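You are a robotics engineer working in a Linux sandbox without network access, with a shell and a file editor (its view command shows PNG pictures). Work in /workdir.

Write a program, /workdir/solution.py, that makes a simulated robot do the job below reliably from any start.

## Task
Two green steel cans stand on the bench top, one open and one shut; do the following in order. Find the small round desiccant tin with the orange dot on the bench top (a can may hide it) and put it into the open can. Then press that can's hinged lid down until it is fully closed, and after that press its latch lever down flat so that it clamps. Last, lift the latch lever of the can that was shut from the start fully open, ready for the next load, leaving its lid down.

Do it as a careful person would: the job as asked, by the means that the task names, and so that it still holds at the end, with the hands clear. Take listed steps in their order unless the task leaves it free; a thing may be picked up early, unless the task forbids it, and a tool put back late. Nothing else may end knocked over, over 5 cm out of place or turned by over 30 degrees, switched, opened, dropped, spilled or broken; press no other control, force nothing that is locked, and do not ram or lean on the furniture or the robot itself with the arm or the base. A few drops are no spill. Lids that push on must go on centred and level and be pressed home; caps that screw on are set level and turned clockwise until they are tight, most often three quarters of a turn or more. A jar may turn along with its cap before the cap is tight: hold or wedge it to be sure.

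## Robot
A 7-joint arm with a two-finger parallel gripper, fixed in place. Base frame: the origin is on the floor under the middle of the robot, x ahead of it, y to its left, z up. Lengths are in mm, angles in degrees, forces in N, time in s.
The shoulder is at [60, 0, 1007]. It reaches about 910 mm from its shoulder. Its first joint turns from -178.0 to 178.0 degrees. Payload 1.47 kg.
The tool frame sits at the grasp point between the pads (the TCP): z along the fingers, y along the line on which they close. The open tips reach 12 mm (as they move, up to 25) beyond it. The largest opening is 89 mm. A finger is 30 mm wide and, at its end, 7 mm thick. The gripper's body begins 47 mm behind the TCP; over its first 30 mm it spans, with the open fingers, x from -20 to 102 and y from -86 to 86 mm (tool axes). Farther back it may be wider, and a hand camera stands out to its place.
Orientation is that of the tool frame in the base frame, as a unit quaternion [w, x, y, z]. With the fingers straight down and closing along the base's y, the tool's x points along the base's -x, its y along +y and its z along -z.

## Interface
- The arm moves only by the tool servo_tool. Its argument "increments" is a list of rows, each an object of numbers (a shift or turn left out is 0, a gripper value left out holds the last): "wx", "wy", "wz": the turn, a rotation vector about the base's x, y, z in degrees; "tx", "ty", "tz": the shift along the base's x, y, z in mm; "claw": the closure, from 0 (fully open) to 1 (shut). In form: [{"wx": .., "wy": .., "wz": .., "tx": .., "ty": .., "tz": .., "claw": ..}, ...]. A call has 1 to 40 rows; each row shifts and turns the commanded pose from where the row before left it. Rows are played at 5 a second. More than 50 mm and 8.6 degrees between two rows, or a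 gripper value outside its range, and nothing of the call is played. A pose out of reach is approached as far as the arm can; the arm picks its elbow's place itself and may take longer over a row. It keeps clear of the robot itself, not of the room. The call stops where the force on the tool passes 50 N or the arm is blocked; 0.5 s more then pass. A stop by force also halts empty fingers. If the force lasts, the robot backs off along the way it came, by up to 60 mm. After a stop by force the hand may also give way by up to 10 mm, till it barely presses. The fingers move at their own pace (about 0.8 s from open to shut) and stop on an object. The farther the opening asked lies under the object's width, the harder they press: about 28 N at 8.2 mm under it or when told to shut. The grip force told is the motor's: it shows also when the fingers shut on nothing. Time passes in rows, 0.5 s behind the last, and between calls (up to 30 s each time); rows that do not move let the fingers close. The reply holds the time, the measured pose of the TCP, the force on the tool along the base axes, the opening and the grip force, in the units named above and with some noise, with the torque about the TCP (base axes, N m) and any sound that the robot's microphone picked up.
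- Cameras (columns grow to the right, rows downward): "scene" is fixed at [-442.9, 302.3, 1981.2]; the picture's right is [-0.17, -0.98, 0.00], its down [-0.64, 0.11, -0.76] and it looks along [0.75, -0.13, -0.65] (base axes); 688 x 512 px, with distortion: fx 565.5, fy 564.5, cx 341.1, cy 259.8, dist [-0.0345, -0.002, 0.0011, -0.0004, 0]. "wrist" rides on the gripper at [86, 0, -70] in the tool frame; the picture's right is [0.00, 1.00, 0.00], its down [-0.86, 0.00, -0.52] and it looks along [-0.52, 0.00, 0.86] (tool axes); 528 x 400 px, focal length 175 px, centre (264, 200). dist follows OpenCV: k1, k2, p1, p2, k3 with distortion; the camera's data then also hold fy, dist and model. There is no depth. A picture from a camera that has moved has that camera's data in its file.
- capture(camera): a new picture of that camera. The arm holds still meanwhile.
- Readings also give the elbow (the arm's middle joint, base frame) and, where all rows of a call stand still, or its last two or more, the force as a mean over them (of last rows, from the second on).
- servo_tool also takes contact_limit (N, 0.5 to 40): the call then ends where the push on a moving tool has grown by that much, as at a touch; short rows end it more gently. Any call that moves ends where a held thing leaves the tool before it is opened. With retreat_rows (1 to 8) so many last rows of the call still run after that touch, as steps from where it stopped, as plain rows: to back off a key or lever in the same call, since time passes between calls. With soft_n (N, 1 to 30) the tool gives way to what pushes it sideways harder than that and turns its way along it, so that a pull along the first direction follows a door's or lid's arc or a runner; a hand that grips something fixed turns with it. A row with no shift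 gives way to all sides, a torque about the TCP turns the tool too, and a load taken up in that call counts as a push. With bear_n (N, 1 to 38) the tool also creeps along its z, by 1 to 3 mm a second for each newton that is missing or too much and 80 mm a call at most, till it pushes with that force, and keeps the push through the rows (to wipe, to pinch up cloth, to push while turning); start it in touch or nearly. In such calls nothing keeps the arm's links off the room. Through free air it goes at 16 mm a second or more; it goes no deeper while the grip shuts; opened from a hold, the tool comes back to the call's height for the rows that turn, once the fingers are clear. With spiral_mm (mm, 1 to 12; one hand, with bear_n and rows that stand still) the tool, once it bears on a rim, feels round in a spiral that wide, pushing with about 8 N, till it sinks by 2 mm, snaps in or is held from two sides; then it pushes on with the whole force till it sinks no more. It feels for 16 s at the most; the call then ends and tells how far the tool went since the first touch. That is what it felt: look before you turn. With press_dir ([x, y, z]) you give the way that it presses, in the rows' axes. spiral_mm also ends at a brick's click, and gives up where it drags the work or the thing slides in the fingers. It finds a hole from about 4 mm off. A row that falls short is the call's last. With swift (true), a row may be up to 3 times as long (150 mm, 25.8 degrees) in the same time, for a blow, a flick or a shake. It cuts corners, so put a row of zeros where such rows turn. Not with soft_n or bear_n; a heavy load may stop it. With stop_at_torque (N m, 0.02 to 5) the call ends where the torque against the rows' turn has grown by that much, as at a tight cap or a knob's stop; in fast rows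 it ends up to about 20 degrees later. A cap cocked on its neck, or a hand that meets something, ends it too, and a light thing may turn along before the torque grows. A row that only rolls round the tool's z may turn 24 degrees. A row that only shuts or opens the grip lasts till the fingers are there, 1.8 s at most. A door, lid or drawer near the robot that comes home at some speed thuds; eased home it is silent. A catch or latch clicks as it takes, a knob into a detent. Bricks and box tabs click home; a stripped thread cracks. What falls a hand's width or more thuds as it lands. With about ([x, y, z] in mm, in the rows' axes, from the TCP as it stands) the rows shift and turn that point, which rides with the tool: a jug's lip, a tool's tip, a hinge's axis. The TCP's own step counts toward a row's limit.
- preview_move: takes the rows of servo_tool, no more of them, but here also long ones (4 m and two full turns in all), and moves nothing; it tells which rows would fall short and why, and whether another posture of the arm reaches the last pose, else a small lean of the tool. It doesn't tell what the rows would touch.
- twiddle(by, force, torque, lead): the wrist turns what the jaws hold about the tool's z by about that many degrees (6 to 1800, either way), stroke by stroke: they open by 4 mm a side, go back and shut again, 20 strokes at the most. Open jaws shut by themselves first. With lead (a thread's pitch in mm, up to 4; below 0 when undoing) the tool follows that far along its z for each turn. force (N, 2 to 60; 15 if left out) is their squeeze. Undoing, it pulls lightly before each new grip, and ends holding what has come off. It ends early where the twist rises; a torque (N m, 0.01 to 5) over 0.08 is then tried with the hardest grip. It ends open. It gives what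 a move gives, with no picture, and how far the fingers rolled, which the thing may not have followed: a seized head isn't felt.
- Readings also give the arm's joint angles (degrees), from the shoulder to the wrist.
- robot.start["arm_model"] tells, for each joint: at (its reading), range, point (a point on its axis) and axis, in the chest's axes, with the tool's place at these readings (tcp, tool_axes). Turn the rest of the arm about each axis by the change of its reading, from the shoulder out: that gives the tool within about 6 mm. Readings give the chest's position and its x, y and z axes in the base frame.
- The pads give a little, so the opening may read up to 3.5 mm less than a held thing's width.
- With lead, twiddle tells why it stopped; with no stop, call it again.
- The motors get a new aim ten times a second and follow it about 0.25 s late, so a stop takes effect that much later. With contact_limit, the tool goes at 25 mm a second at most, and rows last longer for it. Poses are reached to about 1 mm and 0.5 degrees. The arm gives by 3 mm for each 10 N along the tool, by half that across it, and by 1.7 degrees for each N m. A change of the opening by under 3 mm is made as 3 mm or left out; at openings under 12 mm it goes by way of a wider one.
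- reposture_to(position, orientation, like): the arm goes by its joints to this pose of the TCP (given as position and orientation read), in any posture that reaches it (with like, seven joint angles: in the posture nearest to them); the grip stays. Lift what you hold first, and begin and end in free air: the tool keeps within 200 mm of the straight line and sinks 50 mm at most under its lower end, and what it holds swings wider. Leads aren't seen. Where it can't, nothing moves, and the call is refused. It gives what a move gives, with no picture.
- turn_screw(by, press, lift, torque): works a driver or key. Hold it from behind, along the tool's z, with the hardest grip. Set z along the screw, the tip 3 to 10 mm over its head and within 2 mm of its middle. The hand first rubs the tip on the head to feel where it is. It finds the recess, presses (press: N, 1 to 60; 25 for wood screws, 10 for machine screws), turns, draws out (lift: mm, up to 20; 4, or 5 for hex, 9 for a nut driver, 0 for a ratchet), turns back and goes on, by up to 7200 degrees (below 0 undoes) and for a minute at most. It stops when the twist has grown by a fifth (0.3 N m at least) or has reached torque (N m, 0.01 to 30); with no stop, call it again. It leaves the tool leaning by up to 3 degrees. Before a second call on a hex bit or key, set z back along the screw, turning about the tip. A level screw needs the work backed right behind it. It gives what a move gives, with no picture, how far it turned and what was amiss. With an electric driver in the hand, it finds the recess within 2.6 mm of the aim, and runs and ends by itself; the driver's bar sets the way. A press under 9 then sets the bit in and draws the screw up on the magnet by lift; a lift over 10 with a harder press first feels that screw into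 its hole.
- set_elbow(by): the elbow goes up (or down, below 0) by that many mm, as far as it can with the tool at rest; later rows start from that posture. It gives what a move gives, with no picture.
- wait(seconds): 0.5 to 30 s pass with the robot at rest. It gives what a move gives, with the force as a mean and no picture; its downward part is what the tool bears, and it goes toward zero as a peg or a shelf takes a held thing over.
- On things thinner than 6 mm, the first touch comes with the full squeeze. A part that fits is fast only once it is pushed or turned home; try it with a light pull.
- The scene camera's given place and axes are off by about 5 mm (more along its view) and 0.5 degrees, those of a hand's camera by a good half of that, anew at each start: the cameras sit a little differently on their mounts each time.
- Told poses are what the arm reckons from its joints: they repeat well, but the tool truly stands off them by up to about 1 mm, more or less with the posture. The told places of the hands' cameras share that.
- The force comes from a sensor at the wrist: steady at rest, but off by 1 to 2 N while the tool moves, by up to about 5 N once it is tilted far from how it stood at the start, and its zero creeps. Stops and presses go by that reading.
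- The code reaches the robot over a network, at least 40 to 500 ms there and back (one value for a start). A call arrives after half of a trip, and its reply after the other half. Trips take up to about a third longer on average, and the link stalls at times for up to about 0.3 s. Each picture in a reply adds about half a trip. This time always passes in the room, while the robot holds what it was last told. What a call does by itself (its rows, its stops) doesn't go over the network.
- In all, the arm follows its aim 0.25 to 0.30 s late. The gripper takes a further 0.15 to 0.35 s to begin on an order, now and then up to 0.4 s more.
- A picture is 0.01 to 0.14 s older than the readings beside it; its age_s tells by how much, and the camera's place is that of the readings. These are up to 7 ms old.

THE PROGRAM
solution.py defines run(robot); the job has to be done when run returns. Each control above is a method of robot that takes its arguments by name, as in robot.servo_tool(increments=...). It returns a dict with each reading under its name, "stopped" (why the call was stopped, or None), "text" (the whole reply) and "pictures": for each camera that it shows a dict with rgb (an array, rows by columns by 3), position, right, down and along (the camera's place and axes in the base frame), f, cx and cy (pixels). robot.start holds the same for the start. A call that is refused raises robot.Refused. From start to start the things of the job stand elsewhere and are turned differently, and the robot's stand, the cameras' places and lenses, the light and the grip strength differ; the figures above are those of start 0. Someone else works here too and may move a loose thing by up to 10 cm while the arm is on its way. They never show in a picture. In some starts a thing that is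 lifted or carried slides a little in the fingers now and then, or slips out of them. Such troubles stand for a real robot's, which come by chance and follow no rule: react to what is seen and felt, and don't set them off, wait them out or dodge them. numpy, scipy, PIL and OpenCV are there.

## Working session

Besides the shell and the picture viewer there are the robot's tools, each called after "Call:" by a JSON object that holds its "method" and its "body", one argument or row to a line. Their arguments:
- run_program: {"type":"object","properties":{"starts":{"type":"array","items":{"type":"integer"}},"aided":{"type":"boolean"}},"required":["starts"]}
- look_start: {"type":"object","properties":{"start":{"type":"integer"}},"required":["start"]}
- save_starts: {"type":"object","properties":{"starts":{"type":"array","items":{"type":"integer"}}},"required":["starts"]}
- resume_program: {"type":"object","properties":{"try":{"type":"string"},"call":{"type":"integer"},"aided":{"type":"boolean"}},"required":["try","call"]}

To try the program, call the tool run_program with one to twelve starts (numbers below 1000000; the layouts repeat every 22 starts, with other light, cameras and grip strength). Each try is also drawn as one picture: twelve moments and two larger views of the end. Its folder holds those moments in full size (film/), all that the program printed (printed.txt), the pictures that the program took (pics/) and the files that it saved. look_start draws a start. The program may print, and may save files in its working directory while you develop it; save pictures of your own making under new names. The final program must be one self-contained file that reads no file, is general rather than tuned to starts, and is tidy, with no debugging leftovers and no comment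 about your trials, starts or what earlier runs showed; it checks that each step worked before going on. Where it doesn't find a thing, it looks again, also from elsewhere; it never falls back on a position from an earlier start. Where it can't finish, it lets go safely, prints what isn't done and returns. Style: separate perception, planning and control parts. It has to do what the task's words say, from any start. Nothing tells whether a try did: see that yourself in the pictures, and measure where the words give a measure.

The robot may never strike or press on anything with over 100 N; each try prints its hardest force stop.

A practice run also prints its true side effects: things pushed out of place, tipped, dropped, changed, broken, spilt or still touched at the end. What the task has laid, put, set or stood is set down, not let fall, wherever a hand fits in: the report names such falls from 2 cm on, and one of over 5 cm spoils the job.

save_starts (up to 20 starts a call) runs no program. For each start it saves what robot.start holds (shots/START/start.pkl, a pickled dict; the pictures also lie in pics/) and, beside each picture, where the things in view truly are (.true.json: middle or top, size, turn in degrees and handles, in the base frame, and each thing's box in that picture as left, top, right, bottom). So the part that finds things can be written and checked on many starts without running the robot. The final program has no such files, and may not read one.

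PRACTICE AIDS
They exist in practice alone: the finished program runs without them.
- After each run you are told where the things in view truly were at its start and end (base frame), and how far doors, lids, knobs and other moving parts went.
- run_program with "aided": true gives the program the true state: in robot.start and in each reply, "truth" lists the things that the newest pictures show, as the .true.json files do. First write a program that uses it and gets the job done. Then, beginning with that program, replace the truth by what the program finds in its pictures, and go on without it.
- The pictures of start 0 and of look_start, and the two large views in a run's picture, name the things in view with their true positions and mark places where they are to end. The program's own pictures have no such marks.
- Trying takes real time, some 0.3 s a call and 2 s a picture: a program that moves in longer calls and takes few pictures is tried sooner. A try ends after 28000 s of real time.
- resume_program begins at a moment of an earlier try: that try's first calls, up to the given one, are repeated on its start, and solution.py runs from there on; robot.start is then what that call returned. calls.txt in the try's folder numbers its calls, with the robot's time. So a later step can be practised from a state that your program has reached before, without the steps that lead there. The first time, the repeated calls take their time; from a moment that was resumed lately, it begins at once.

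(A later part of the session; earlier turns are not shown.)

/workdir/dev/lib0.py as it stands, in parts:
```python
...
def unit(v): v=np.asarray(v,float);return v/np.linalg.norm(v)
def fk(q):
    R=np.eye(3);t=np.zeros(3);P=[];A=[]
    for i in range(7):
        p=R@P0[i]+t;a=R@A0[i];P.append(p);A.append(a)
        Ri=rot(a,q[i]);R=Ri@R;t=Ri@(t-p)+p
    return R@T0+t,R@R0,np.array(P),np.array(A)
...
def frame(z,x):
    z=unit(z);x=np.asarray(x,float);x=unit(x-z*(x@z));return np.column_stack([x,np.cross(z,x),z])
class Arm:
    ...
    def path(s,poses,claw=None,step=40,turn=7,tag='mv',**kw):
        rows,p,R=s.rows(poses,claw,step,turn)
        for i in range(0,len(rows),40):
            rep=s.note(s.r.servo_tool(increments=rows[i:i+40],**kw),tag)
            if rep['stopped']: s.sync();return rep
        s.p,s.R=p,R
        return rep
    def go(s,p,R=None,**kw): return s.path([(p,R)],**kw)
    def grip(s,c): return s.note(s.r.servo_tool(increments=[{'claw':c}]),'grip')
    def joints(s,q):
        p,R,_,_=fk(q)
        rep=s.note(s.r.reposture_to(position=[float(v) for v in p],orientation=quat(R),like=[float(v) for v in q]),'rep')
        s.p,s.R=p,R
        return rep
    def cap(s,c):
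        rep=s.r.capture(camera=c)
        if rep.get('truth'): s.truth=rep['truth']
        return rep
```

Call:
{"method": "run_program", "body": {
  "starts": [2],
  "aided": true
}}

```text
start 2: the program ran to its end; ended at 35 s after 32 calls; force stops 0; side effects: none; picture: runs/006_start2/film.png
truly, at the start (base frame, mm): orange-dot desiccant tin middle [668.0, -12.0, 887.0], turned 76.0 degrees; can lid middle [562.0, -27.0, 1209.0], turned to 103.0 degrees (shut 0.0, open 103.0); can latch middle [583.0, -50.0, 1401.0], turned to 70.0 degrees (shut 0.0, open 70.0); can latch middle [220.0, 432.0, 1022.0], turned to -0.0 degrees (shut 0.0, open 70.0); waiting unmarked steel can middle [431.0, 118.0, 971.0], turned 42.0 degrees
truly, at the end (base frame, mm): orange-dot desiccant tin middle [668.0, -12.0, 887.0], turned 76.0 degrees; can lid middle [562.0, -27.0, 1209.0], turned to 103.0 degrees (shut 0.0, open 103.0); can latch middle [583.0, -50.0, 1401.0], turned to 70.0 degrees (shut 0.0, open 70.0); can latch middle [220.0, 432.0, 1022.0], turned to -0.0 degrees (shut 0.0, open 70.0); can lid middle [331.0, 543.0, 1066.0], turned to -0.0 degrees (shut 0.0, open 103.0); lot 2210 steel can middle [329.0, 541.0, 971.0], turned 135.0 degrees
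truly, parts that move: can lid turns from 0 (shut) to 103 (open) degrees: 103 at the start, 103 to 103 on the way, 103 at the end; can latch turns from 0 (shut) to 70 (open) degrees: 70 at the start, 70 to 70 on the way, 70 at the end; can latch turns from 0 (shut) to 70 (open) degrees: -0 at the start, -0 to -0 on the way, -0 at the end; can lid turns from 0 (shut) to 103 (open) degrees: 103 at the start, 103 to 103 on the way, 103 at the end; can lid turns from 0 (shut) to 103 (open) degrees: -0 at the start, -0 to -0 on the way, -0 at the end; bench scale tare button slides from 0 (shut) to 2 (open) mm: -0 at the start, -0 to -0 on the way, -0 at the end
0.2, 0.2]
torque: [-0.03, -0.03, -0.01]
opening: 88.8
grasp_force: 0.0
joint angles: [9.8, 34.4, 113.9, 61.4, -39.7, 126.4, -93.2]
elbow: [197.8, 72.2, 1261.0]
chest position: [0.0, 0.1, 1007.1]
chest axes: [[1.0, -0.0001, 0.0], [0.0001, 1.0, 0.0], [0.0, 0.0, 1.0]]
{'stopped': None, 'text': 'would fall short: row 2 (row 2: the arm is stretched; short by 946.0 mm and 0.0 degrees; no clear posture reaches the last pose from here)', 'would fall short': 'row 2 (row 2: the arm is stretched; short by 946.0 mm and 0.0 degrees; no clear posture reaches the last pose from here)', 'truth': [{'name': 'orange-dot desiccant tin', 'centre': [668.0, -12.0, 887.0], 'size': [52.0, 52.0, 14.0], 'yaw': 76.0, 'tilt': 0, 'foot_top_z': [880.0, 894.0]}, {'name': 'can lid', 'centre': [562.0, -27.0, 1209.0], 'handles': [[575.0, -41.0, 1208.0]], 'moves': 'turns', 'axis': [0.74, 0.67, 0.0], 'pivot': [535.0, 3.0, 1061.0], 'now': 103.0, 'shut_open': [0.0, 103.0]}, {'name': 'can latch', 'centre': [583.0, -50.0, 1401.0], 'handles': [[587.0, -54.0, 1435.0]], 'moves': 'turns', 'axis': [0.74, 0.67, 0.0], 'pivot': [584.0, -51.0, 1358.0], 'now': 70.0,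 'shut_open': [0.0, 70.0]}, {'name': 'can latch', 'centre': [220.0, 432.0, 1022.0], 'handles': [[213.0, 425.0, 989.0]], 'moves': 'turns', 'axis': [-0.71, 0.71, 0.0], 'pivot': [223.0, 435.0, 1064.0], 'now': -0.0, 'shut_open': [0.0, 70.0]}, {'name': 'can lid', 'centre': [331.0, 543.0, 1066.0], 'handles': [[329.0, 541.0, 1085.0]], 'moves': 'turns', 'axis': [-0.71, 0.71, 0.0], 'pivot': [439.0, 651.0, 1061.0], 'now': -0.0, 'shut_open': [0.0, 103.0]}, {'name': 'lot 2210 steel can', 'centre': [329.0, 541.0, 971.0], 'size': [156.0, 305.0, 183.0], 'yaw': 135.0, 'tilt': 0, 'foot_top_z': [880.0, 1063.0]}], 'pictures': {}}
grip t 28.2 p [182.2, 392.0, 1265.8] F [0.2, 0.0, -0.2] T [-0.01, 0.02, 0.0] op 70.8 0.0 q [9.9, 34.3, 113.7, 61.4, -39.6, 126.5, -93.3] stop None []
grip t 29.9 p [182.2, 392.0, 1265.7] F [0.2, -0.1, -0.1] T [0.02, 0.02, 0.0] op 52.8 0.1 q [9.8, 34.3, 113.7, 61.4, -39.6, 126.5, -93.3] stop None []
grip t 31.4 p [182.2, 392.0, 1265.7] F [0.3, 0.0, -0.1] T [0.0, 0.03, -0.01] op 36.0 0.1 q [9.8, 34.3, 113.7, 61.4, -39.6, 126.5, -93.3] stop None []
grip t 33.1 p [182.2, 392.0, 1265.7] F [0.1, -0.1, -0.1] T [0.01, 0.01, 0.0] op 18.0 0.0 q [9.8, 34.3, 113.7, 61.4, -39.6, 126.5, -93.3] stop None []
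grip t 34.7 p [182.2, 392.0, 1265.7] F [0.2, 0.0, -0.2] T [0.0, 0.02, 0.0] op 0.0 23.0 q [9.8, 34.3, 113.7, 61.4, -39.6, 126.5, -93.3] stop None []
```

```bash
cd /workdir; ls runs/006_start2 runs/006_start2/pics runs/006_start2/film | tr '\n' ' '; cut -c1-260 runs/006_start2/printed.txt | grep -v '^chest' | head -90; cat runs/006_start2/calls.txt | cut -c1-150 | head -20
```

```text
runs/006_start2: calls.txt film film.png pics printed.txt solution.py  runs/006_start2/film: 00_0s.png 01_7s.png 02_7s.png 03_8s.png 04_13s.png 05_13s.png 06_20s.png 07_20s.png 08_27s.png 09_33s.png 10_33s.png 11_35s.png  runs/006_start2/pics: 000_scene.json 000_scene.png 000_wrist.json 000_wrist.png 002_wrist.json 002_wrist.png 004_wrist.json 004_wrist.png 007_wrist.json 007_wrist.png 008_scene.json 008_scene.png 010_wrist.json 010_wrist.png 013_wrist.json 013_wrist.png 018_wrist.json 018_wrist.png 028_wrist.json 028_wrist.png 030_wrist.json 030_wrist.png 032_wrist.json 032_wrist.png 035_wrist.json 035_wrist.png 037_wrist.json 037_wrist.png ['Refused', 'start']
dict_keys(['stopped', 'text', 'time', 'position', 'orientation', 'ft_force', 'torque', 'opening', 'grasp_force', 'joint angles', 'elbow', 'chest position', 'chest axes', 'truth', 'pictures', 'arm_model'])
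[{'name': 'orange-dot desiccant tin', 'centre': [668.0, -12.0, 887.0], 'size': [52.0, 52.0, 14.0], 'yaw': 76.0, 'tilt': 0, 'foot_top_z': [880.0, 894.0]}, {'name': 'can lid', 'centre': [562.0, -27.0, 1209.0], 'handles': [[575.0, -41.0, 1208.0]], 'moves': 'turns
mv t 1.1 p [286.4, 72.5, 1288.6] F [-0.5, 0.3, -0.1] T [-0.02, -0.08, -0.01] op 88.8 0.0 q [57.2, -30.9, -18.4, 85.8, -11.2, 123.2, -144.9] stop None []
dict_keys(['stopped', 'text', 'time', 'position', 'orientation', 'ft_force', 'torque', 'opening', 'grasp_force', 'joint angles', 'elbow', "joints allow a turn about the tool's z of", 'chest position', 'chest axes', 'truth', 'pictures'])
time: 1.1
position: [286.4, 72.5, 1288.6]
orientation: [0.0, 0.0, 1.0, 0.0]
ft_force: [-0.5, 0.3, -0.1]
torque: [-0.02, -0.08, -0.01]
opening: 88.8
grasp_force: 0.0
joint angles: [57.2, -30.9, -18.4, 85.8, -11.2, 123.2, -144.9]
elbow: [15.2, -99.7, 1284.0]
joints allow a turn about the tool's z of: [360.0, -90.0]
dict_keys(['stopped', 'text', 'taken', 'truth', 'pictures'])
taken
mv t 4.5 p [181.6, 391.9, 1264.7] F [-0.3, -0.1, -0.2] T [0.01, -0.04, 0.0] op 88.8 0.0 q [71.7, 0.4, 1.1, 65.3, 0.0, 114.3, -152.1] stop None []
fk [ 181.5  392.4 1264.4]
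mv t 7.2 p [188.1, 400.0, 1084.5] F [-0.2, 0.1, 0.0] T [-0.01, -0.03, 0.0] op 88.8 0.1 q [69.9, -11.3, 2.1, 109.7, 0.4, 81.7, -153.0] stop None []
mv t 8.7 p [191.2, 403.4, 1014.5] F [-0.4, -0.1, 0.4] T [0.01, -0.07, 0.0] op 88.8 0.0 q [69.3, -10.2, 2.5, 120.0, 0.4, 70.3, -153.3] stop None []
mv t 10.0 p [144.9, 357.4, 1044.5] F [0.0, 0.1, 0.5] T [-0.02, 0.02, 0.0] op 88.8 0.2 q [75.2, -21.8, 1.3, 125.8, 0.4, 75.9, -148.7] stop None []
mv t 12.5 p [145.8, 357.6, 1044.0] F [-0.1, 0.2, 0.0] T [-0.02, -0.02, 0.0] op 88.8 0.0 q [64.8, -21.9, 9.7, 125.6, 3.8, 76.2, -92.0] stop None []
mv t 14.0 p [145.6, 357.3, 1164.8] F [-0.4, -0.1, -0.3] T [0.02, -0.06, 0.0] op 88.8 0.0 q [63.9, -18.6, 9.6, 102.8, 3.1, 95.6, -91.7] stop None []
mv t 15.7 p [209.7, 421.3, 1164.3] F [-0.2, 0.2, 0.1] T [-0.03, -0.04, -0.01] op 88.8 0.1 q [58.9, -3.1, 11.0, 87.8, 0.5, 95.2, -64.8] stop None []
mv t 16.8 p [187.1, 442.6, 1095.0] F [-0.5, 0.4, 0.2] T [-0.05, -0.06, 0.0] op 88.8 0.0 q [60.1, -3.4, 13.4, 99.6, 0.6, 83.7, -61.5] stop None []
mv t 20.4 p [181.2, 392.5, 1264.7] F [-0.2, 0.1, 0.0] T [-0.02, -0.02, 0.0] op 88.8 0.1 q [60.5, 0.6, 12.4, 64.9, 0.0, 114.6, -152.1] stop None []
want [  65.5    0.6    7.4   64.9    0.   114.6 -152.1]
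rep t 21.3 p [181.0, 392.7, 1265.3] F [0.0, -0.2, -0.2] T [0.02, 0.0, 0.0] op 88.8 0.0 q [60.6, 0.9, 12.5, 64.4, 0.0, 114.9, -152.0] stop None []
time: 21.3
position: [181.0, 392.7, 1265.3]
orientation: [-0.002, -0.383, 0.924, -0.001]
ft_force: [0.0, -0.2, -0.2]
torque: [0.02, 0.0, 0.0]
opening: 88.8
grasp_force: 0.0
joint angles: [60.6, 0.9, 12.5, 64.4, 0.0, 114.9, -152.0]
elbow: [78.0, 54.1, 1299.0]
want [  45.5    0.6   27.4   64.9    0.   114.6 -152.1]
rep t 22.6 p [181.9, 392.6, 1265.5] F [-0.1, -0.1, -0.1] T [0.02, -0.01, 0.0] op 88.8 0.1 q [60.5, 1.0, 12.4, 64.4, -0.1, 114.9, -152.1] stop None []
time: 22.6
position: [181.9, 392.6, 1265.5]
orientation: [-0.002, -0.383, 0.924, -0.001]
ft_force: [-0.1, -0.1, -0.1]
torque: [0.02, -0.01, 0.0]
opening: 88.8
grasp_force: 0.1
joint angles: [60.5, 1.0, 12.4, 64.4, -0.1, 114.9, -152.1]
elbow: [78.0, 54.1, 1299.0]
want [  45.5    0.6   27.4   64.9    0.   114.6 -122.1]
rep t 24.0 p [181.9, 391.7, 1265.4] F [-0.2, 0.2, -0.1] T [-0.02, -0.03, 0.0] op 88.8 0.0 q [60.0, 0.6, 12.7, 64.8, 0.1, 114.7, -122.0] stop None []
time: 24.0
position: [181.9, 391.7, 1265.4]
orientation: [-0.002, -0.129, 0.992, 0.0]
ft_force: [-0.2, 0.2, -0.1]
torque: [-0.02, -0.03, 0.0]
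opening: 88.8
grasp_force: 0.0
joint angles: [60.0, 0.6, 12.7, 64.8, 0.1, 114.7, -122.0]
elbow: [76.9, 53.0, 1298.9]
 t 26.5 p [182.6, 391.9, 1265.9] F [-0.2, 0.2, 0.2] T [-0.03, -0.03, -0.01] op 88.8 0.0 q [9.8, 34.4, 113.9, 61.4, -39.7, 126.4, -93.2] stop None []
time: 26.5
position: [182.6, 391.9, 1265.9]
orientation: [-0.002, -0.129, 0.992, 0.001]
ft_force: [-0.2, 0.2, 0.2]
torque: [-0.03, -0.03, -0.01]
opening: 88.8
grasp_force: 0.0
joint angles: [9.8, 34.4, 113.9, 61.4, -39.7, 126.4, -93.2]
elbow: [197.8, 72.2, 1261.0]
{'stopped': None, 'text': 'would fall short: row 2 (row 2: the arm is stretched; short by 946.0 mm and 0.0 degrees; no clear posture reaches the last pose from here)', 'would fall short': 'row 2 (row 2: the arm is stretched; short by 946.0 mm and 0.0 degrees; 
grip t 28.2 p [182.2, 392.0, 1265.8] F [0.2, 0.0, -0.2] T [-0.01, 0.02, 0.0] op 70.8 0.0 q [9.9, 34.3, 113.7, 61.4, -39.6, 126.5, -93.3] stop None []
grip t 29.9 p [182.2, 392.0, 1265.7] F [0.2, -0.1, -0.1] T [0.02, 0.02, 0.0] op 52.8 0.1 q [9.8, 34.3, 113.7, 61.4, -39.6, 126.5, -93.3] stop None []
grip t 31.4 p [182.2, 392.0, 1265.7] F [0.3, 0.0, -0.1] T [0.0, 0.03, -0.01] op 36.0 0.1 q [9.8, 34.3, 113.7, 61.4, -39.6, 126.5, -93.3] stop None []
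grip t 33.1 p [182.2, 392.0, 1265.7] F [0.1, -0.1, -0.1] T [0.01, 0.01, 0.0] op 18.0 0.0 q [9.8, 34.3, 113.7, 61.4, -39.6, 126.5, -93.3] stop None []
grip t 34.7 p [182.2, 392.0, 1265.7] F [0.2, 0.0, -0.2] T [0.0, 0.02, 0.0] op 0.0 23.0 q [9.8, 34.3, 113.7, 61.4, -39.6, 126.5, -93.3] stop None []
1 1.1 s servo_tool
2 1.2 s capture
3 4.5 s servo_tool
4 4.7 s capture
5 7.2 s servo_tool
6 7.4 s capture
7 7.6 s capture
8 8.7 s servo_tool
9 8.8 s capture
10 10.0 s servo_tool
11 12.5 s servo_tool
12 12.6 s capture
13 14.0 s servo_tool
14 15.7 s servo_tool
15 16.8 s servo_tool
16 16.9 s capture
17 20.4 s servo_tool
18 21.3 s reposture_to
19 22.6 s reposture_to
20 24.0 s reposture_to
```

View /workdir/runs/006_start2/film.png

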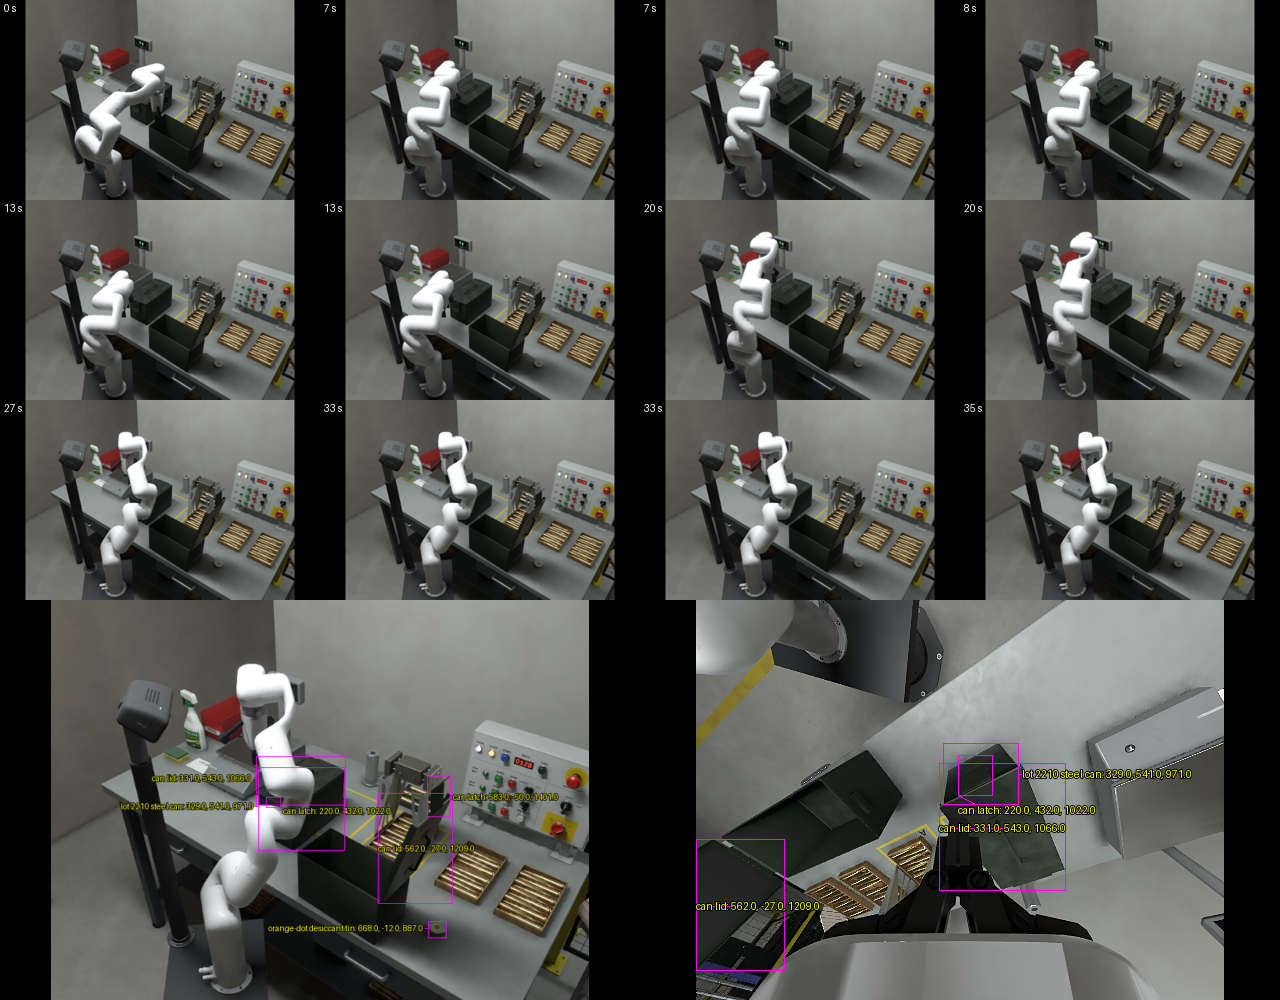

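```bash
cd /workdir; cat > tmp/mont.py <<'E'
import sys,cv2,numpy as np
# mont.py out cols scale gamma files...
out,cols,k,g=sys.argv[1],int(sys.argv[2]),float(sys.argv[3]),float(sys.argv[4])
ims=[]
for f in sys.argv[5:]:
    box=None
    if ':' in f: f,b=f.split(':');box=list(map(int,b.split(',')))
    im=cv2.imread(f)
    if box: im=im[box[1]:box[1]+box[3],box[0]:box[0]+box[2]]
    im=(255*(im/255.)**g).astype(np.uint8)
    im=cv2.resize(im,None,fx=k,fy=k,interpolation=cv2.INTER_CUBIC if k>1 else cv2.INTER_AREA)
    cv2.putText(im,f.split('/')[-1][:-4],(5,15),0,0.5,(0,255,255),1)
    ims.append(im)
h=max(i.shape[0] for i in ims);w=max(i.shape[1] for i in ims)
ims=[np.pad(i,((0,h-i.shape[0]),(0,w-i.shape[1]),(0,0))) for i in ims]
while len(ims)%cols: ims.append(np.zeros_like(ims[0]))
cv2.imwrite(out,np.vstack([np.hstack(ims[i:i+cols]) for i in range(0,len(ims),cols)]))
E
P=runs/006_start2/pics; python3 tmp/mont.py tmp/a.png 2 1.4 0.55 $P/007_wrist.png $P/010_wrist.png $P/013_wrist.png $P/018_wrist.png
```

```text
(no output)
```

View /workdir/tmp/a.png

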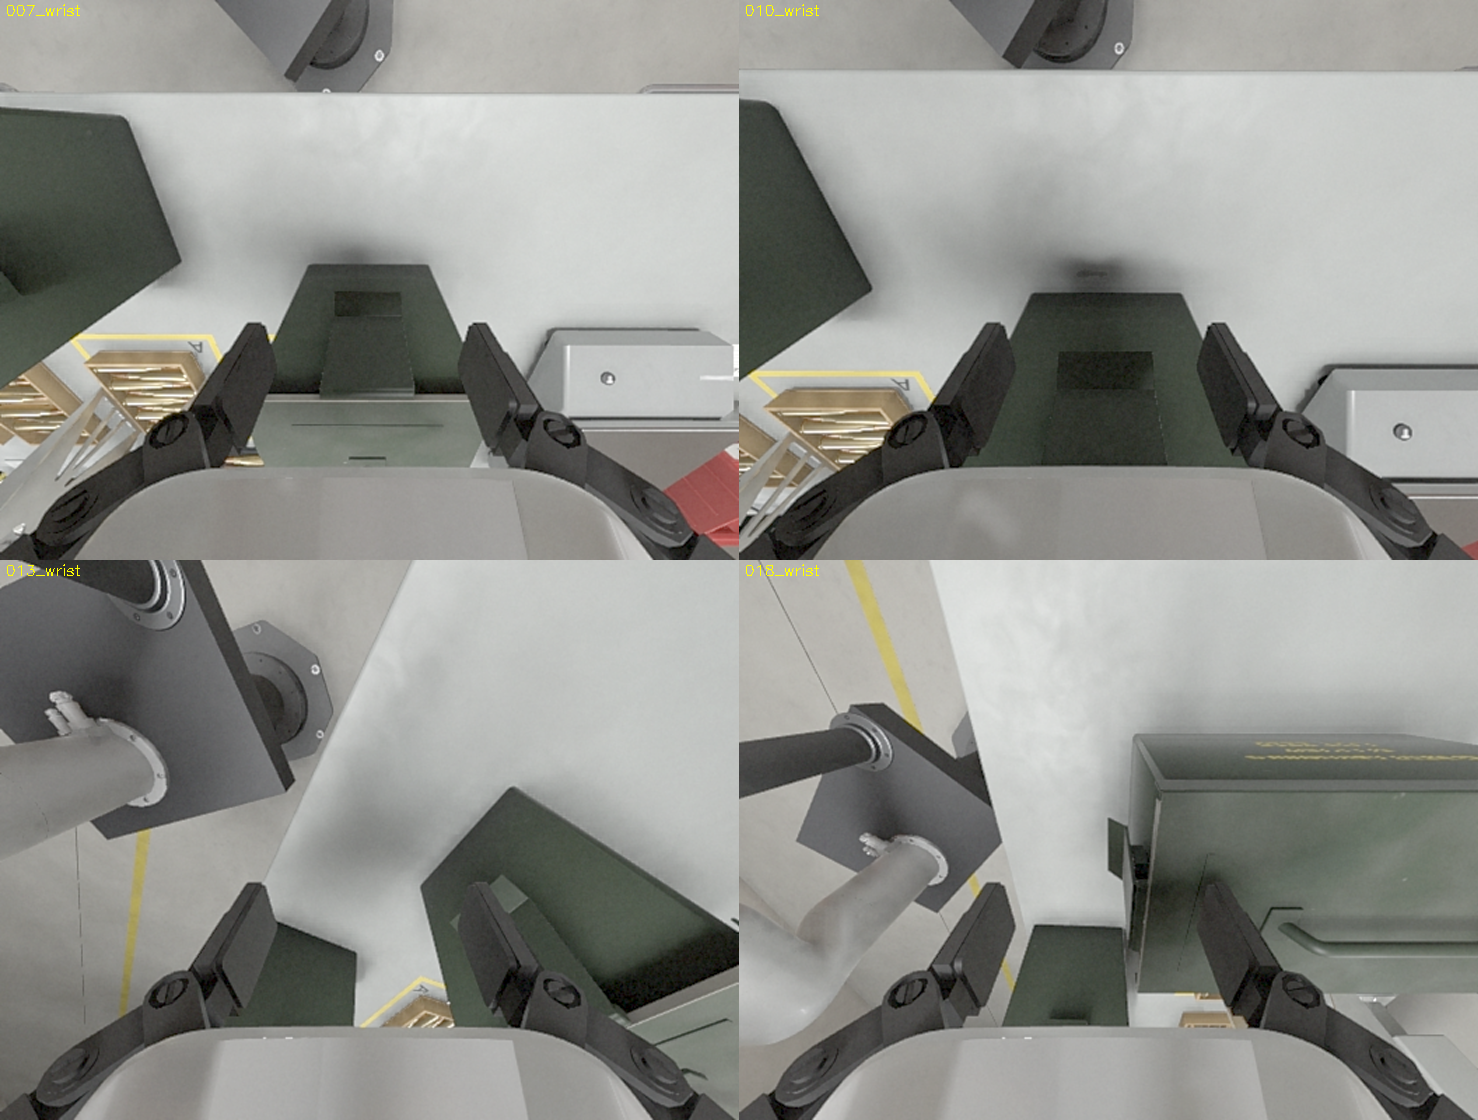

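```bash
cd /workdir; cat > tmp/ikt.py <<'E'
import sys,re;sys.path.insert(0,'dev')
from lib0 import *
qs=[np.array(eval(m)) for m in re.findall(r'^mv.* q (\[.*?\])',open(sys.argv[1]).read(),re.M)]
def follow(q,q1,n=40,W=np.ones(7)):
    p0,R0_,_,_=fk(q);p1,R1,_,_=fk(q1);w=Ro.from_matrix(R1@R0_.T).as_rotvec()
    q=q.copy()
    for i in range(1,n+1):
        p=p0+(p1-p0)*i/n;R=Ro.from_rotvec(w*i/n).as_matrix()@R0_
        for _ in range(3):
            pc,Rc,P,A=fk(q)
            e=np.r_[(p-pc)/200,Ro.from_matrix(R@Rc.T).as_rotvec()]
            J=np.vstack([np.cross(A,pc-P).T/200,A.T])
            q+=np.degrees(W*(J.T@np.linalg.solve(J*W@J.T+1e-6*np.eye(6),e)))
    return q
for a,b in zip(qs,qs[1:]):
    print(b,follow(a,b)-b)
E
python3 tmp/ikt.py runs/006_start2/printed.txt
```

```text
[  71.7    0.4    1.1   65.3    0.   114.3 -152.1] [ 1.8 -0.  -1.8 -0.   0.   0.  -0. ]
[  69.9  -11.3    2.1  109.7    0.4   81.7 -153. ] [ 1.5  0.  -1.4  0.  -0.3 -0.   0.2]
[  69.3  -10.2    2.5  120.     0.4   70.3 -153.3] [ 0.5  0.  -0.5  0.  -0.1 -0.   0.1]
[  75.2  -21.8    1.3  125.8    0.4   75.9 -148.7] [-4.1 -0.1  3.4 -0.   1.3  0.  -1.2]
[ 64.8 -21.9   9.7 125.6   3.8  76.2 -92. ] [ 0.7  0.  -0.6  0.  -0.2 -0.   0.2]
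[ 63.9 -18.6   9.6 102.8   3.1  95.6 -91.7] [ 0.5  0.  -0.4  0.  -0.1 -0.   0.1]
[ 58.9  -3.1  11.   87.8   0.5  95.2 -64.8] [ 0.6  0.  -0.6  0.  -0.  -0.   0. ]
[ 60.1  -3.4  13.4  99.6   0.6  83.7 -61.5] [ 0.5  0.  -0.5  0.  -0.  -0.   0. ]
[  60.5    0.6   12.4   64.9    0.   114.6 -152.1] [ 1.6 -0.  -1.6 -0.   0.   0.  -0. ]
```

```bash
cd /workdir; cat > dev/e2.py <<'E'
Z=np.array([0,0,1.])
def things(a,n): return [t for t in a.truth if t['name']==n and 'centre' in t]
def run(robot):
    a=Arm(robot)
    lid=[t for t in things(a,'can lid') if t['now']>50][0]
    H=np.array(lid['pivot']);ax=unit(lid['axis']);u=np.cross(Z,ax);v=np.cross(Z,u)
    if (np.array(lid['centre'])-H)@u>0: u=-u;v=-v
    print(H,u)
    def st():
        print('    ',[(t['name'],t.get('now'),t.get('centre')) for t in a.truth if 'tin' not in t['name']])
    def pose(th,r=270,n=8,tilt=45):
        e=u*np.cos(np.radians(th))+Z*np.sin(np.radians(th));nn=-u*np.sin(np.radians(th))+Z*np.cos(np.radians(th))
        z=u*np.sin(np.radians(tilt))-Z*np.cos(np.radians(tilt))
        R=frame(z,-v if (-v)@np.array([1,1,0])<0 else v)
        return H+e*r+nn*(n+5)-z*25,R
    a.go(a.p+[0,0,260],claw=1.0)
    p,R=pose(112)
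    a.go([p[0]-60,p[1]-30,1500],R);a.go([p[0],p[1],1500],R);a.go(p,R);a.cap('scene');st()
    for th in list(range(108,60,-4))+list(range(60,5,-10))+[5,2]:
        p,R=pose(th,tilt=45*min(1,th/80))
        a.go(p,R,step=10,tag=f'th{th}');st()
    a.cap('scene');a.cap('wrist')
    for i in range(8):
        r=a.go(a.p-Z*2.5,tag='press');st()
        if r['ft_force'][2]>25:break
    a.go(a.p+Z*40);st()
    a.cap('scene');a.cap('wrist')
    L=H+u*305.5+Z*3
    def lp(th,r=60,n=14,tilt=15):
        e=u*np.sin(np.radians(th))-Z*np.cos(np.radians(th));nn=u*np.cos(np.radians(th))+Z*np.sin(np.radians(th))
        z=-u*np.sin(np.radians(tilt))-Z*np.cos(np.radians(tilt))
        return L+e*r+nn*(n+5)-z*25,frame(z,R[:,0])
    p,R=lp(85);a.go(p+Z*20,R);a.cap('wrist');a.go(p,R)
    for th in list(range(80,-11,-5)):
        p,R=lp(th)
        r=a.go(p,R,step=5,tag=f'la{th}');st()
        if 'sound' in r['text'] or 'heard' in r['text']: print(r['text'])
        if np.linalg.norm(r['ft_force'])>35: break
    a.cap('wrist')
    a.go(a.p+u*30+Z*10);a.cap('wrist');a.cap('scene');st()
E
cat dev/lib0.py dev/e2.py > solution.py
```

```text
(no output)
```

Call:
{"method": "run_program", "body": {
  "starts": [13],
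  "aided": true
}}

```text
start 13: the program ran to its end; ended at 66 s after 64 calls; force stops 0; side effects: none; picture: runs/007_start13/film.png
truly, at the start (base frame, mm): orange-dot desiccant tin middle [727.0, -16.0, 887.0], turned -131.0 degrees; waiting unmarked steel can top [522.0, 209.0, 883.0], turned -153.0 degrees; can lid middle [437.0, 380.0, 1209.0], turned to 103.0 degrees (shut 0.0, open 103.0); can latch middle [422.0, 408.0, 1401.0], turned to 70.0 degrees (shut 0.0, open 70.0); can latch middle [255.0, 467.0, 1022.0], turned to -0.0 degrees (shut 0.0, open 70.0); waiting unmarked steel can middle [524.0, 205.0, 971.0], turned -153.0 degrees
truly, at the end (base frame, mm): orange-dot desiccant tin middle [727.0, -16.0, 887.0], turned -131.0 degrees; waiting unmarked steel can top [522.0, 209.0, 883.0], turned -153.0 degrees; can lid middle [437.0, 380.0, 1209.0], turned to 103.0 degrees (shut 0.0, open 103.0); can latch middle [422.0, 408.0, 1401.0], turned to 70.0 degrees (shut 0.0, open 70.0); can latch middle [255.0, 467.0, 1022.0], turned to -0.0 degrees (shut 0.0, open 70.0); right bench drawer middle [600.0, 105.0, 752.0], slid to 0.0 (shut 0.0, open 360.0)
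truly, parts that move: can lid turns from 0 (shut) to 103 (open) degrees: 103 at the start, 103 to 103 on the way, 103 at the end; can latch turns from 0 (shut) to 70 (open) degrees: 70 at the start, 70 to 70 on the way, 70 at the end; can latch turns from 0 (shut) to 70 (open) degrees: -0 at the start, -0 to -0 on the way, -0 at the end; right bench drawer slides from 0 (shut) to 360 (open) mm: 0 at the start, 0 to 0 on the way, 0 at the end
55.0, 467.0, 1022.0]), ('right bench drawer', 0.0, [600.0, 105.0, 752.0])]
la15 t 58.9 p [488.5, -246.6, 916.3] F [0.0, 0.0, 0.0] T [0.01, 0.02, 0.01] op 0.0 14.7 q [118.3, -109.2, -32.1, 68.8, -89.9, 148.9, -164.9] stop None []
     [('can lid', 103.0, [437.0, 380.0, 1209.0]), ('can latch', 70.0, [422.0, 408.0, 1401.0]), ('can latch', -0.0, [255.0, 467.0, 1022.0]), ('right bench drawer', 0.0, [600.0, 105.0, 752.0])]
la10 t 60.0 p [486.0, -242.6, 912.7] F [0.1, -0.2, -0.1] T [0.03, 0.02, 0.01] op 0.0 14.9 q [117.9, -110.5, -32.2, 70.7, -89.4, 148.9, -163.8] stop None []
     [('can lid', 103.0, [437.0, 380.0, 1209.0]), ('can latch', 70.0, [422.0, 408.0, 1401.0]), ('can latch', -0.0, [255.0, 467.0, 1022.0]), ('right bench drawer', 0.0, [600.0, 105.0, 752.0])]
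la5 t 61.1 p [484.1, -238.3, 910.6] F [0.1, -0.2, 0.0] T [0.04, 0.02, 0.01] op 0.0 14.8 q [117.6, -111.7, -32.1, 72.5, -88.7, 149.0, -162.5] stop None []
     [('can lid', 103.0, [437.0, 380.0, 1209.0]), ('can latch', 70.0, [422.0, 408.0, 1401.0]), ('can latch', -0.0, [255.0, 467.0, 1022.0]), ('right bench drawer', 0.0, [600.0, 105.0, 752.0])]
la0 t 62.3 p [481.6, -233.7, 909.1] F [0.1, -0.2, 0.0] T [0.03, 0.02, 0.0] op 0.0 15.1 q [114.6, -111.0, -37.0, 74.2, -84.2, 146.1, -161.5] stop None []
     [('can lid', 103.0, [437.0, 380.0, 1209.0]), ('can latch', 70.0, [422.0, 408.0, 1401.0]), ('can latch', -0.0, [255.0, 467.0, 1022.0]), ('right bench drawer', 0.0, [600.0, 105.0, 752.0])]
la-5 t 63.4 p [478.9, -228.8, 906.9] F [0.1, -0.3, -0.2] T [0.05, 0.02, 0.0] op 0.0 15.1 q [113.3, -111.4, -38.7, 76.0, -82.3, 145.0, -160.5] stop None []
     [('can lid', 103.0, [437.0, 380.0, 1209.0]), ('can latch', 70.0, [422.0, 408.0, 1401.0]), ('can latch', -0.0, [255.0, 467.0, 1022.0]), ('right bench drawer', 0.0, [600.0, 105.0, 752.0])]
la-10 t 64.5 p [476.8, -224.2, 906.1] F [0.3, -0.3, -0.1] T [0.05, 0.06, 0.02] op 0.0 15.4 q [110.9, -110.8, -42.3, 77.8, -79.1, 142.7, -159.7] stop None []
     [('can lid', 103.0, [437.0, 380.0, 1209.0]), ('can latch', 70.0, [422.0, 408.0, 1401.0]), ('can latch', -0.0, [255.0, 467.0, 1022.0]), ('right bench drawer', 0.0, [600.0, 105.0, 752.0])]
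mv t 65.8 p [490.1, -250.5, 916.3] F [0.2, 0.0, -0.1] T [0.0, 0.04, 0.03] op 0.0 14.9 q [113.1, -104.5, -43.3, 67.5, -81.4, 142.6, -166.6] stop None []
     [('can lid', 103.0, [437.0, 380.0, 1209.0]), ('can latch', 70.0, [422.0, 408.0, 1401.0]), ('can latch', -0.0, [255.0, 467.0, 1022.0]), ('right bench drawer', 0.0, [600.0, 105.0, 752.0])]
```

```bash
cd /workdir; cut -c1-200 runs/007_start13/printed.txt | head -14
```

```text
[ 454.  344. 1061.] [ 0.5 -0.9  0. ]
mv t 1.7 p [324.3, 39.3, 1379.2] F [0.1, -0.4, -0.1] T [0.06, 0.02, 0.0] op 0.0 15.4 q [42.6, 4.8, -43.7, 28.9, 6.4, 147.5, -175.8] stop None []
mv t 2.9 p [324.6, 78.7, 1378.1] F [-0.2, 0.0, -0.1] T [0.0, -0.02, 0.0] op 0.0 15.3 q [47.9, 8.3, -40.0, 24.6, 1.7, 148.4, -173.2] stop None []
mv t 3.8 p [327.5, 79.0, 1377.4] F [0.0, -0.3, 0.0] T [0.04, 0.0, 0.0] op 0.0 15.1 q [48.0, 8.1, -40.0, 25.3, 1.6, 147.7, -173.1] stop None []
mv t 5.8 p [326.5, 79.6, 1200.9] F [0.3, 0.2, -0.1] T [-0.03, 0.05, 0.01] op 0.0 14.8 q [75.1, -39.4, -27.7, 104.9, -22.9, 112.6, -138.2] stop None []
     [('can lid', 103.0, [437.0, 380.0, 1209.0]), ('can latch', 70.0, [422.0, 408.0, 1401.0]), ('can latch', -0.0, [255.0, 467.0, 1022.0])]
th108 t 7.2 p [334.4, 64.1, 1208.4] F [0.2, -0.2, 0.1] T [0.02, 0.03, 0.0] op 0.0 14.8 q [74.8, -39.3, -29.1, 102.7, -24.0, 113.8, -140.7] stop None []
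     [('can lid', 103.0, [437.0, 380.0, 1209.0]), ('can latch', 70.0, [422.0, 408.0, 1401.0]), ('can latch', -0.0, [255.0, 467.0, 1022.0])]
th104 t 8.3 p [343.0, 47.4, 1214.1] F [0.1, -0.3, -0.1] T [0.04, 0.01, 0.0] op 0.0 15.0 q [74.6, -39.2, -30.7, 100.8, -25.2, 114.8, -143.3] stop None []
     [('can lid', 103.0, [437.0, 380.0, 1209.0]), ('can latch', 70.0, [422.0, 408.0, 1401.0]), ('can latch', -0.0, [255.0, 467.0, 1022.0])]
th100 t 9.4 p [351.4, 31.6, 1218.8] F [0.1, -0.1, 0.1] T [0.01, 0.01, 0.0] op 0.0 15.4 q [74.5, -39.0, -32.3, 98.9, -26.4, 115.7, -145.8] stop None []
     [('can lid', 103.0, [437.0, 380.0, 1209.0]), ('can latch', 70.0, [422.0, 408.0, 1401.0]), ('can latch', -0.0, [255.0, 467.0, 1022.0])]
th96 t 10.6 p [359.8, 15.2, 1222.5] F [0.1, 0.0, 0.1] T [-0.01, 0.02, 0.0] op 0.0 14.9 q [74.4, -38.8, -34.1, 97.2, -27.7, 116.3, -148.5] stop None []
     [('can lid', 103.0, [437.0, 380.0, 1209.0]), ('can latch', 70.0, [422.0, 408.0, 1401.0]), ('can latch', -0.0, [255.0, 467.0, 1022.0])]
```

```bash
cd /workdir; cat > dev/e3.py <<'E'
Z=np.array([0,0,1.])
def run(robot):
    a=Arm(robot)
    a.go(a.p+[-60,-150,0])
    q=a.q.copy()
    tg=[[-20,-20,-20,80,0,100,-150],[-50,-20,10,80,10,100,-150],[-80,-30,50,80,30,100,-120],[-20,-35,-40,90,-30,110,-150],[0,-45,-60,90,-40,120,-100],
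        [-10,-45,-50,90,-40,120,-100],[-40,-10,0,70,0,30,0],[-40,-10,0,70,90,60,0],[-40,-10,0,70,-90,60,90],[-45,-10,0,70,0,120,180-10],[-45,-10,0,70,0,120,-170],[-45,-10,0,70,170,60,0]]
    for t in tg:
        print('want',t,fk(t)[0])
        try:
            r=a.joints(t);print('   err',a.q-t, r['text'].split('\n')[0])
            a.cap('scene')
        except robot.Refused as e: print('refused',e)
E
cat dev/lib0.py dev/e3.py > solution.py
```

```text
(no output)
```

Call:
{"method": "run_program", "body": {
  "starts": [7]
}}

```text
start 7: the program ran to its end; ended at 39 s after 25 calls; force stops 0; side effects: none; picture: runs/008_start7/film.png
truly, at the start (base frame, mm): orange-dot desiccant tin middle [786.0, 180.0, 887.0], turned -26.0 degrees; can lid middle [361.0, 261.0, 1209.0], turned to 103.0 degrees (shut 0.0, open 103.0); can latch middle [338.0, 283.0, 1401.0], turned to 70.0 degrees (shut 0.0, open 70.0); can latch middle [326.0, 396.0, 1022.0], turned to -0.0 degrees (shut 0.0, open 70.0); waiting unmarked steel can middle [504.0, 128.0, 971.0], turned -133.0 degrees
truly, at the end (base frame, mm): orange-dot desiccant tin middle [786.0, 180.0, 887.0], turned -26.0 degrees; can lid middle [361.0, 261.0, 1209.0], turned to 103.0 degrees (shut 0.0, open 103.0); can latch middle [338.0, 283.0, 1401.0], turned to 70.0 degrees (shut 0.0, open 70.0); can latch middle [326.0, 396.0, 1022.0], turned to -0.0 degrees (shut 0.0, open 70.0)
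truly, parts that move: can lid turns from 0 (shut) to 103 (open) degrees: 103 at the start, 103 to 103 on the way, 103 at the end; can latch turns from 0 (shut) to 70 (open) degrees: 70 at the start, 70 to 70 on the way, 70 at the end; can latch turns from 0 (shut) to 70 (open) degrees: -0 at the start, -0 to -0 on the way, -0 at the end
[-74.6, -26.9, 49.4, 80.2, 25.7, 98.3, -117.0] stop None []
   err [ 5.4  3.1 -0.6  0.2 -4.3 -1.7  3. ] time: 7.7
want [-20, -35, -40, 90, -30, 110, -150] [  24.4 -353.5 1247.8]
rep t 10.5 p [24.0, -353.8, 1247.7] F [0.1, 0.0, 0.1] T [0.01, 0.02, 0.0] op 88.9 0.1 q [-19.0, -35.5, -40.3, 89.9, -30.5, 110.2, -149.7] stop None []
   err [ 1.  -0.5 -0.3 -0.1 -0.5  0.2  0.3] time: 10.5
want [0, -45, -60, 90, -40, 120, -100] [ -45.4 -373.1 1152.8]
rep t 12.5 p [-46.1, -373.3, 1152.6] F [0.1, -0.1, -0.1] T [0.02, 0.01, 0.01] op 88.9 0.1 q [-0.7, -44.3, -60.2, 90.2, -39.6, 119.5, -100.3] stop None []
   err [-0.7  0.7 -0.2  0.2  0.4 -0.5 -0.3] time: 12.5
want [-10, -45, -50, 90, -40, 120, -100] [ -61.9 -346.6 1198.3]
rep t 13.8 p [-62.0, -346.5, 1198.7] F [0.0, 0.0, 0.0] T [0.01, 0.01, 0.0] op 88.9 0.0 q [-9.9, -45.1, -50.1, 89.8, -39.8, 120.0, -99.9] stop None []
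   err [ 0.1 -0.1 -0.1 -0.2  0.2  0.   0.1] time: 13.8
want [-40, -10, 0, 70, 0, 30, 0] [ 447.2 -324.9 1619. ]
rep t 16.8 p [447.4, -324.6, 1618.8] F [-0.1, -0.2, 0.1] T [-0.01, -0.01, 0.07] op 88.9 0.0 q [-39.9, -10.0, 0.0, 70.1, -0.6, 29.9, 0.4] stop None []
   err [ 0.1  0.   0.   0.1 -0.6 -0.1  0.4] time: 16.8
want [-40, -10, 0, 70, 90, 60, 0] [ 496.7 -137.  1637.6]
rep t 19.6 p [496.3, -137.4, 1637.4] F [-0.4, -0.1, -0.2] T [0.05, -0.06, 0.05] op 88.9 0.1 q [-36.7, -9.9, -2.6, 69.9, 89.2, 59.8, 0.1] stop None []
   err [ 3.3  0.1 -2.6 -0.1 -0.8 -0.2  0.1] time: 19.6
want [-40, -10, 0, 70, -90, 60, 90] [ 270.7 -406.2 1637.6]
rep t 24.2 p [270.9, -406.6, 1638.2] F [0.2, 0.2, 0.0] T [0.0, -0.05, -0.01] op 88.9 0.0 q [-42.7, -9.8, 2.0, 69.7, -89.2, 59.6, 89.9] stop None []
   err [-2.7  0.2  2.  -0.3  0.8 -0.4 -0.1] time: 24.2
want [-45, -10, 0, 70, 0, 120, 170] [ 296.7 -236.7 1296.2]
rep t 27.1 p [296.6, -236.5, 1296.0] F [0.0, -0.1, 0.1] T [0.0, 0.0, 0.0] op 88.9 0.1 q [-39.5, -10.3, -4.2, 70.3, -1.0, 119.7, 170.6] stop None []
   err [ 5.5 -0.3 -4.2  0.3 -1.  -0.3  0.6] time: 27.1
want [-45, -10, 0, 70, 0, 120, -170] [ 296.7 -236.7 1296.2]
rep t 34.8 p [296.7, -236.4, 1295.9] F [0.1, -0.1, -0.2] T [0.01, 0.02, 0.01] op 88.9 0.1 q [-45.5, -10.1, 0.3, 70.1, 0.3, 119.9, -170.1] stop None []
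   err [-0.5 -0.1  0.3  0.1  0.3 -0.1 -0.1] time: 34.8
want [-45, -10, 0, 70, 170, 60, 0] [ 319.2 -216.  1787.5]
rep t 39.3 p [319.0, -215.9, 1787.6] F [-0.1, 0.3, 0.0] T [0.09, -0.08, 0.05] op 88.9 0.0 q [-43.3, -9.8, -1.4, 69.9, 169.6, 60.3, -0.1] stop None []
   err [ 1.7  0.2 -1.4 -0.1 -0.4  0.3 -0.1] time: 39.3
```

```bash
cd /workdir; cat > dev/e4.py <<'E'
Z=np.array([0,0,1.])
def run(robot):
    a=Arm(robot)
    a.go(a.p+[-60,-150,0])
    log=[]
    def shot():
        r=a.cap('scene');log.append((a.q.copy(),a.last['position'],a.last['orientation'],a.last['opening'],r['pictures']['scene']))
    a.joints([-40,-10,0,70,0,30,0])
    a.grip(0.42)
    rng=np.random.default_rng(1)
    for base in ([-5,-25,0,60,0,40],[-5,-25,0,60,90,70],[-25,-25,0,55,-90,80],[-10,-30,0,50,0,110],[-10,-25,0,75,0,-10]):
        for j7 in ((-160,-115,-70,-25,20,65,110,155) if base[4]==0 and base[5]==40 else (-135,-45,45,135)):
            t=base+[j7]
            try: a.joints(t);shot()
            except robot.Refused as e: print('refused',t,e)
    a.joints([-40,-10,0,70,0,30,0])
    for t in ([-60,10,0,70,0,30,0],[-90,0,60,80,40,60,0],[-120,10,90,90,90,60,0],[-60,-40,-40,90,-60,60,0],[-30,-60,-90,90,-120,60,0],[-100,40,0,60,150,60,0],[-150,-10,60,60,0,60,0],[30,-50,-120,70,0,60,0],[-100,60,60,100,-60,60,0]):
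        try: a.joints(t);shot()
        except robot.Refused as e: print('refused',t,e)
    pickle.dump(log,open('carve.pkl','wb'))
E
cat dev/lib0.py dev/e4.py > solution.py; python3 - <<'E'
import sys;sys.path.insert(0,'/workdir/dev')
from lib0 import *
import pickle
c=pickle.load(open('/workdir/shots/7/start.pkl','rb'))['pictures']['scene']
for t in ([-5,-25,0,60,0,40,0],[-5,-25,0,60,90,70,0],[-25,-25,0,55,-90,80,0],[-10,-30,0,50,0,110,0],[-10,-25,0,75,0,-10,0],[-60,10,0,70,0,30,0],[-90,0,60,80,40,60,0],[-120,10,90,90,90,60,0],[-60,-40,-40,90,-60,60,0],[-30,-60,-90,90,-120,60,0],[-100,40,0,60,150,60,0],[-150,-10,60,60,0,60,0],[30,-50,-120,70,0,60,0],[-100,60,60,100,-60,60,0]):
    p,R,P,A=fk(t);d=p-c['position']
    print(t,p,P[5],np.array([d@c['right'],d@c['down']])/(d@c['along'])*c['f']+[c['cx'],c['cy']],d@c['along'])
E
```

```text
[-5, -25, 0, 60, 0, 40, 0] [ 334.4  -24.  1757. ] [ 116.5   -4.9 1619.7] [ 488.9 -113.1] 625.8747814868611
[-5, -25, 0, 60, 90, 70, 0] [ 223.5  192.4 1747.4] [ 116.5   -4.9 1619.7] [410.   60.2] 512.8909223443833
[-25, -25, 0, 55, -90, 80, 0] [  41.5 -245.  1732. ] [  85.3  -11.8 1630.1] [884.4 -44.6] 610.1701312006854
[-10, -30, 0, 50, 0, 110, 0] [ 238.4  -31.5 1534.9] [   4.1    9.8 1635.3] [519.5 108.5] 778.5572734279
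[-10, -25, 0, 75, 0, -10, 0] [ 293.1  -41.1 1812.2] [ 194.2  -23.7 1574.3] [ 550.7 -165.7] 569.017306388911
[-60, 10, 0, 70, 0, 30, 0] [ 402.2 -592.6 1409.2] [ 273.2 -369.3 1422.2] [638.7 -46.9] 1150.0915574381686
[-90, 0, 60, 80, 40, 60, 0] [ 624.  -195.2 1336.1] [ 385.9 -188.2 1435.8] [382.6  26.9] 1157.7296712221678
[-120, 10, 90, 90, 90, 60, 0] [ 620.3 -197.9 1402.4] [ 369.9 -253.2 1371.9] [387.4  -5.9] 1101.1329903694113
[-60, -40, -40, 90, -60, 60, 0] [-323.1 -320.7 1448.3] [-163.1 -121.4 1485.3] [1065.2  311.5] 733.2199623322724
[-30, -60, -90, 90, -120, 60, 0] [-641.8 -269.4 1104.4] [-415.4 -181.6 1192.2] [1076.8  613.8] 879.9280978652587
[-100, 40, 0, 60, 150, 60, 0] [   9.  -795.3 1331.6] [ -40.6 -570.5 1214.6] [885.6  49.9] 1132.7750710262924
[-150, -10, 60, 60, 0, 60, 0] [ 134.9 -518.8 1522.4] [ 142.  -263.  1557.2] [801.6 -15.2] 922.3400703090289
[30, -50, -120, 70, 0, 60, 0] [-103.2 -680.  1028.5] [-206.6 -501.8 1184.2] [809.  228.7] 1303.6595908667844
[-100, 60, 60, 100, -60, 60, 0] [ 409.9 -441.9  739.4] [ 339.8 -424.2  987.3] [499.9 222.3] 1666.1159676762607
```

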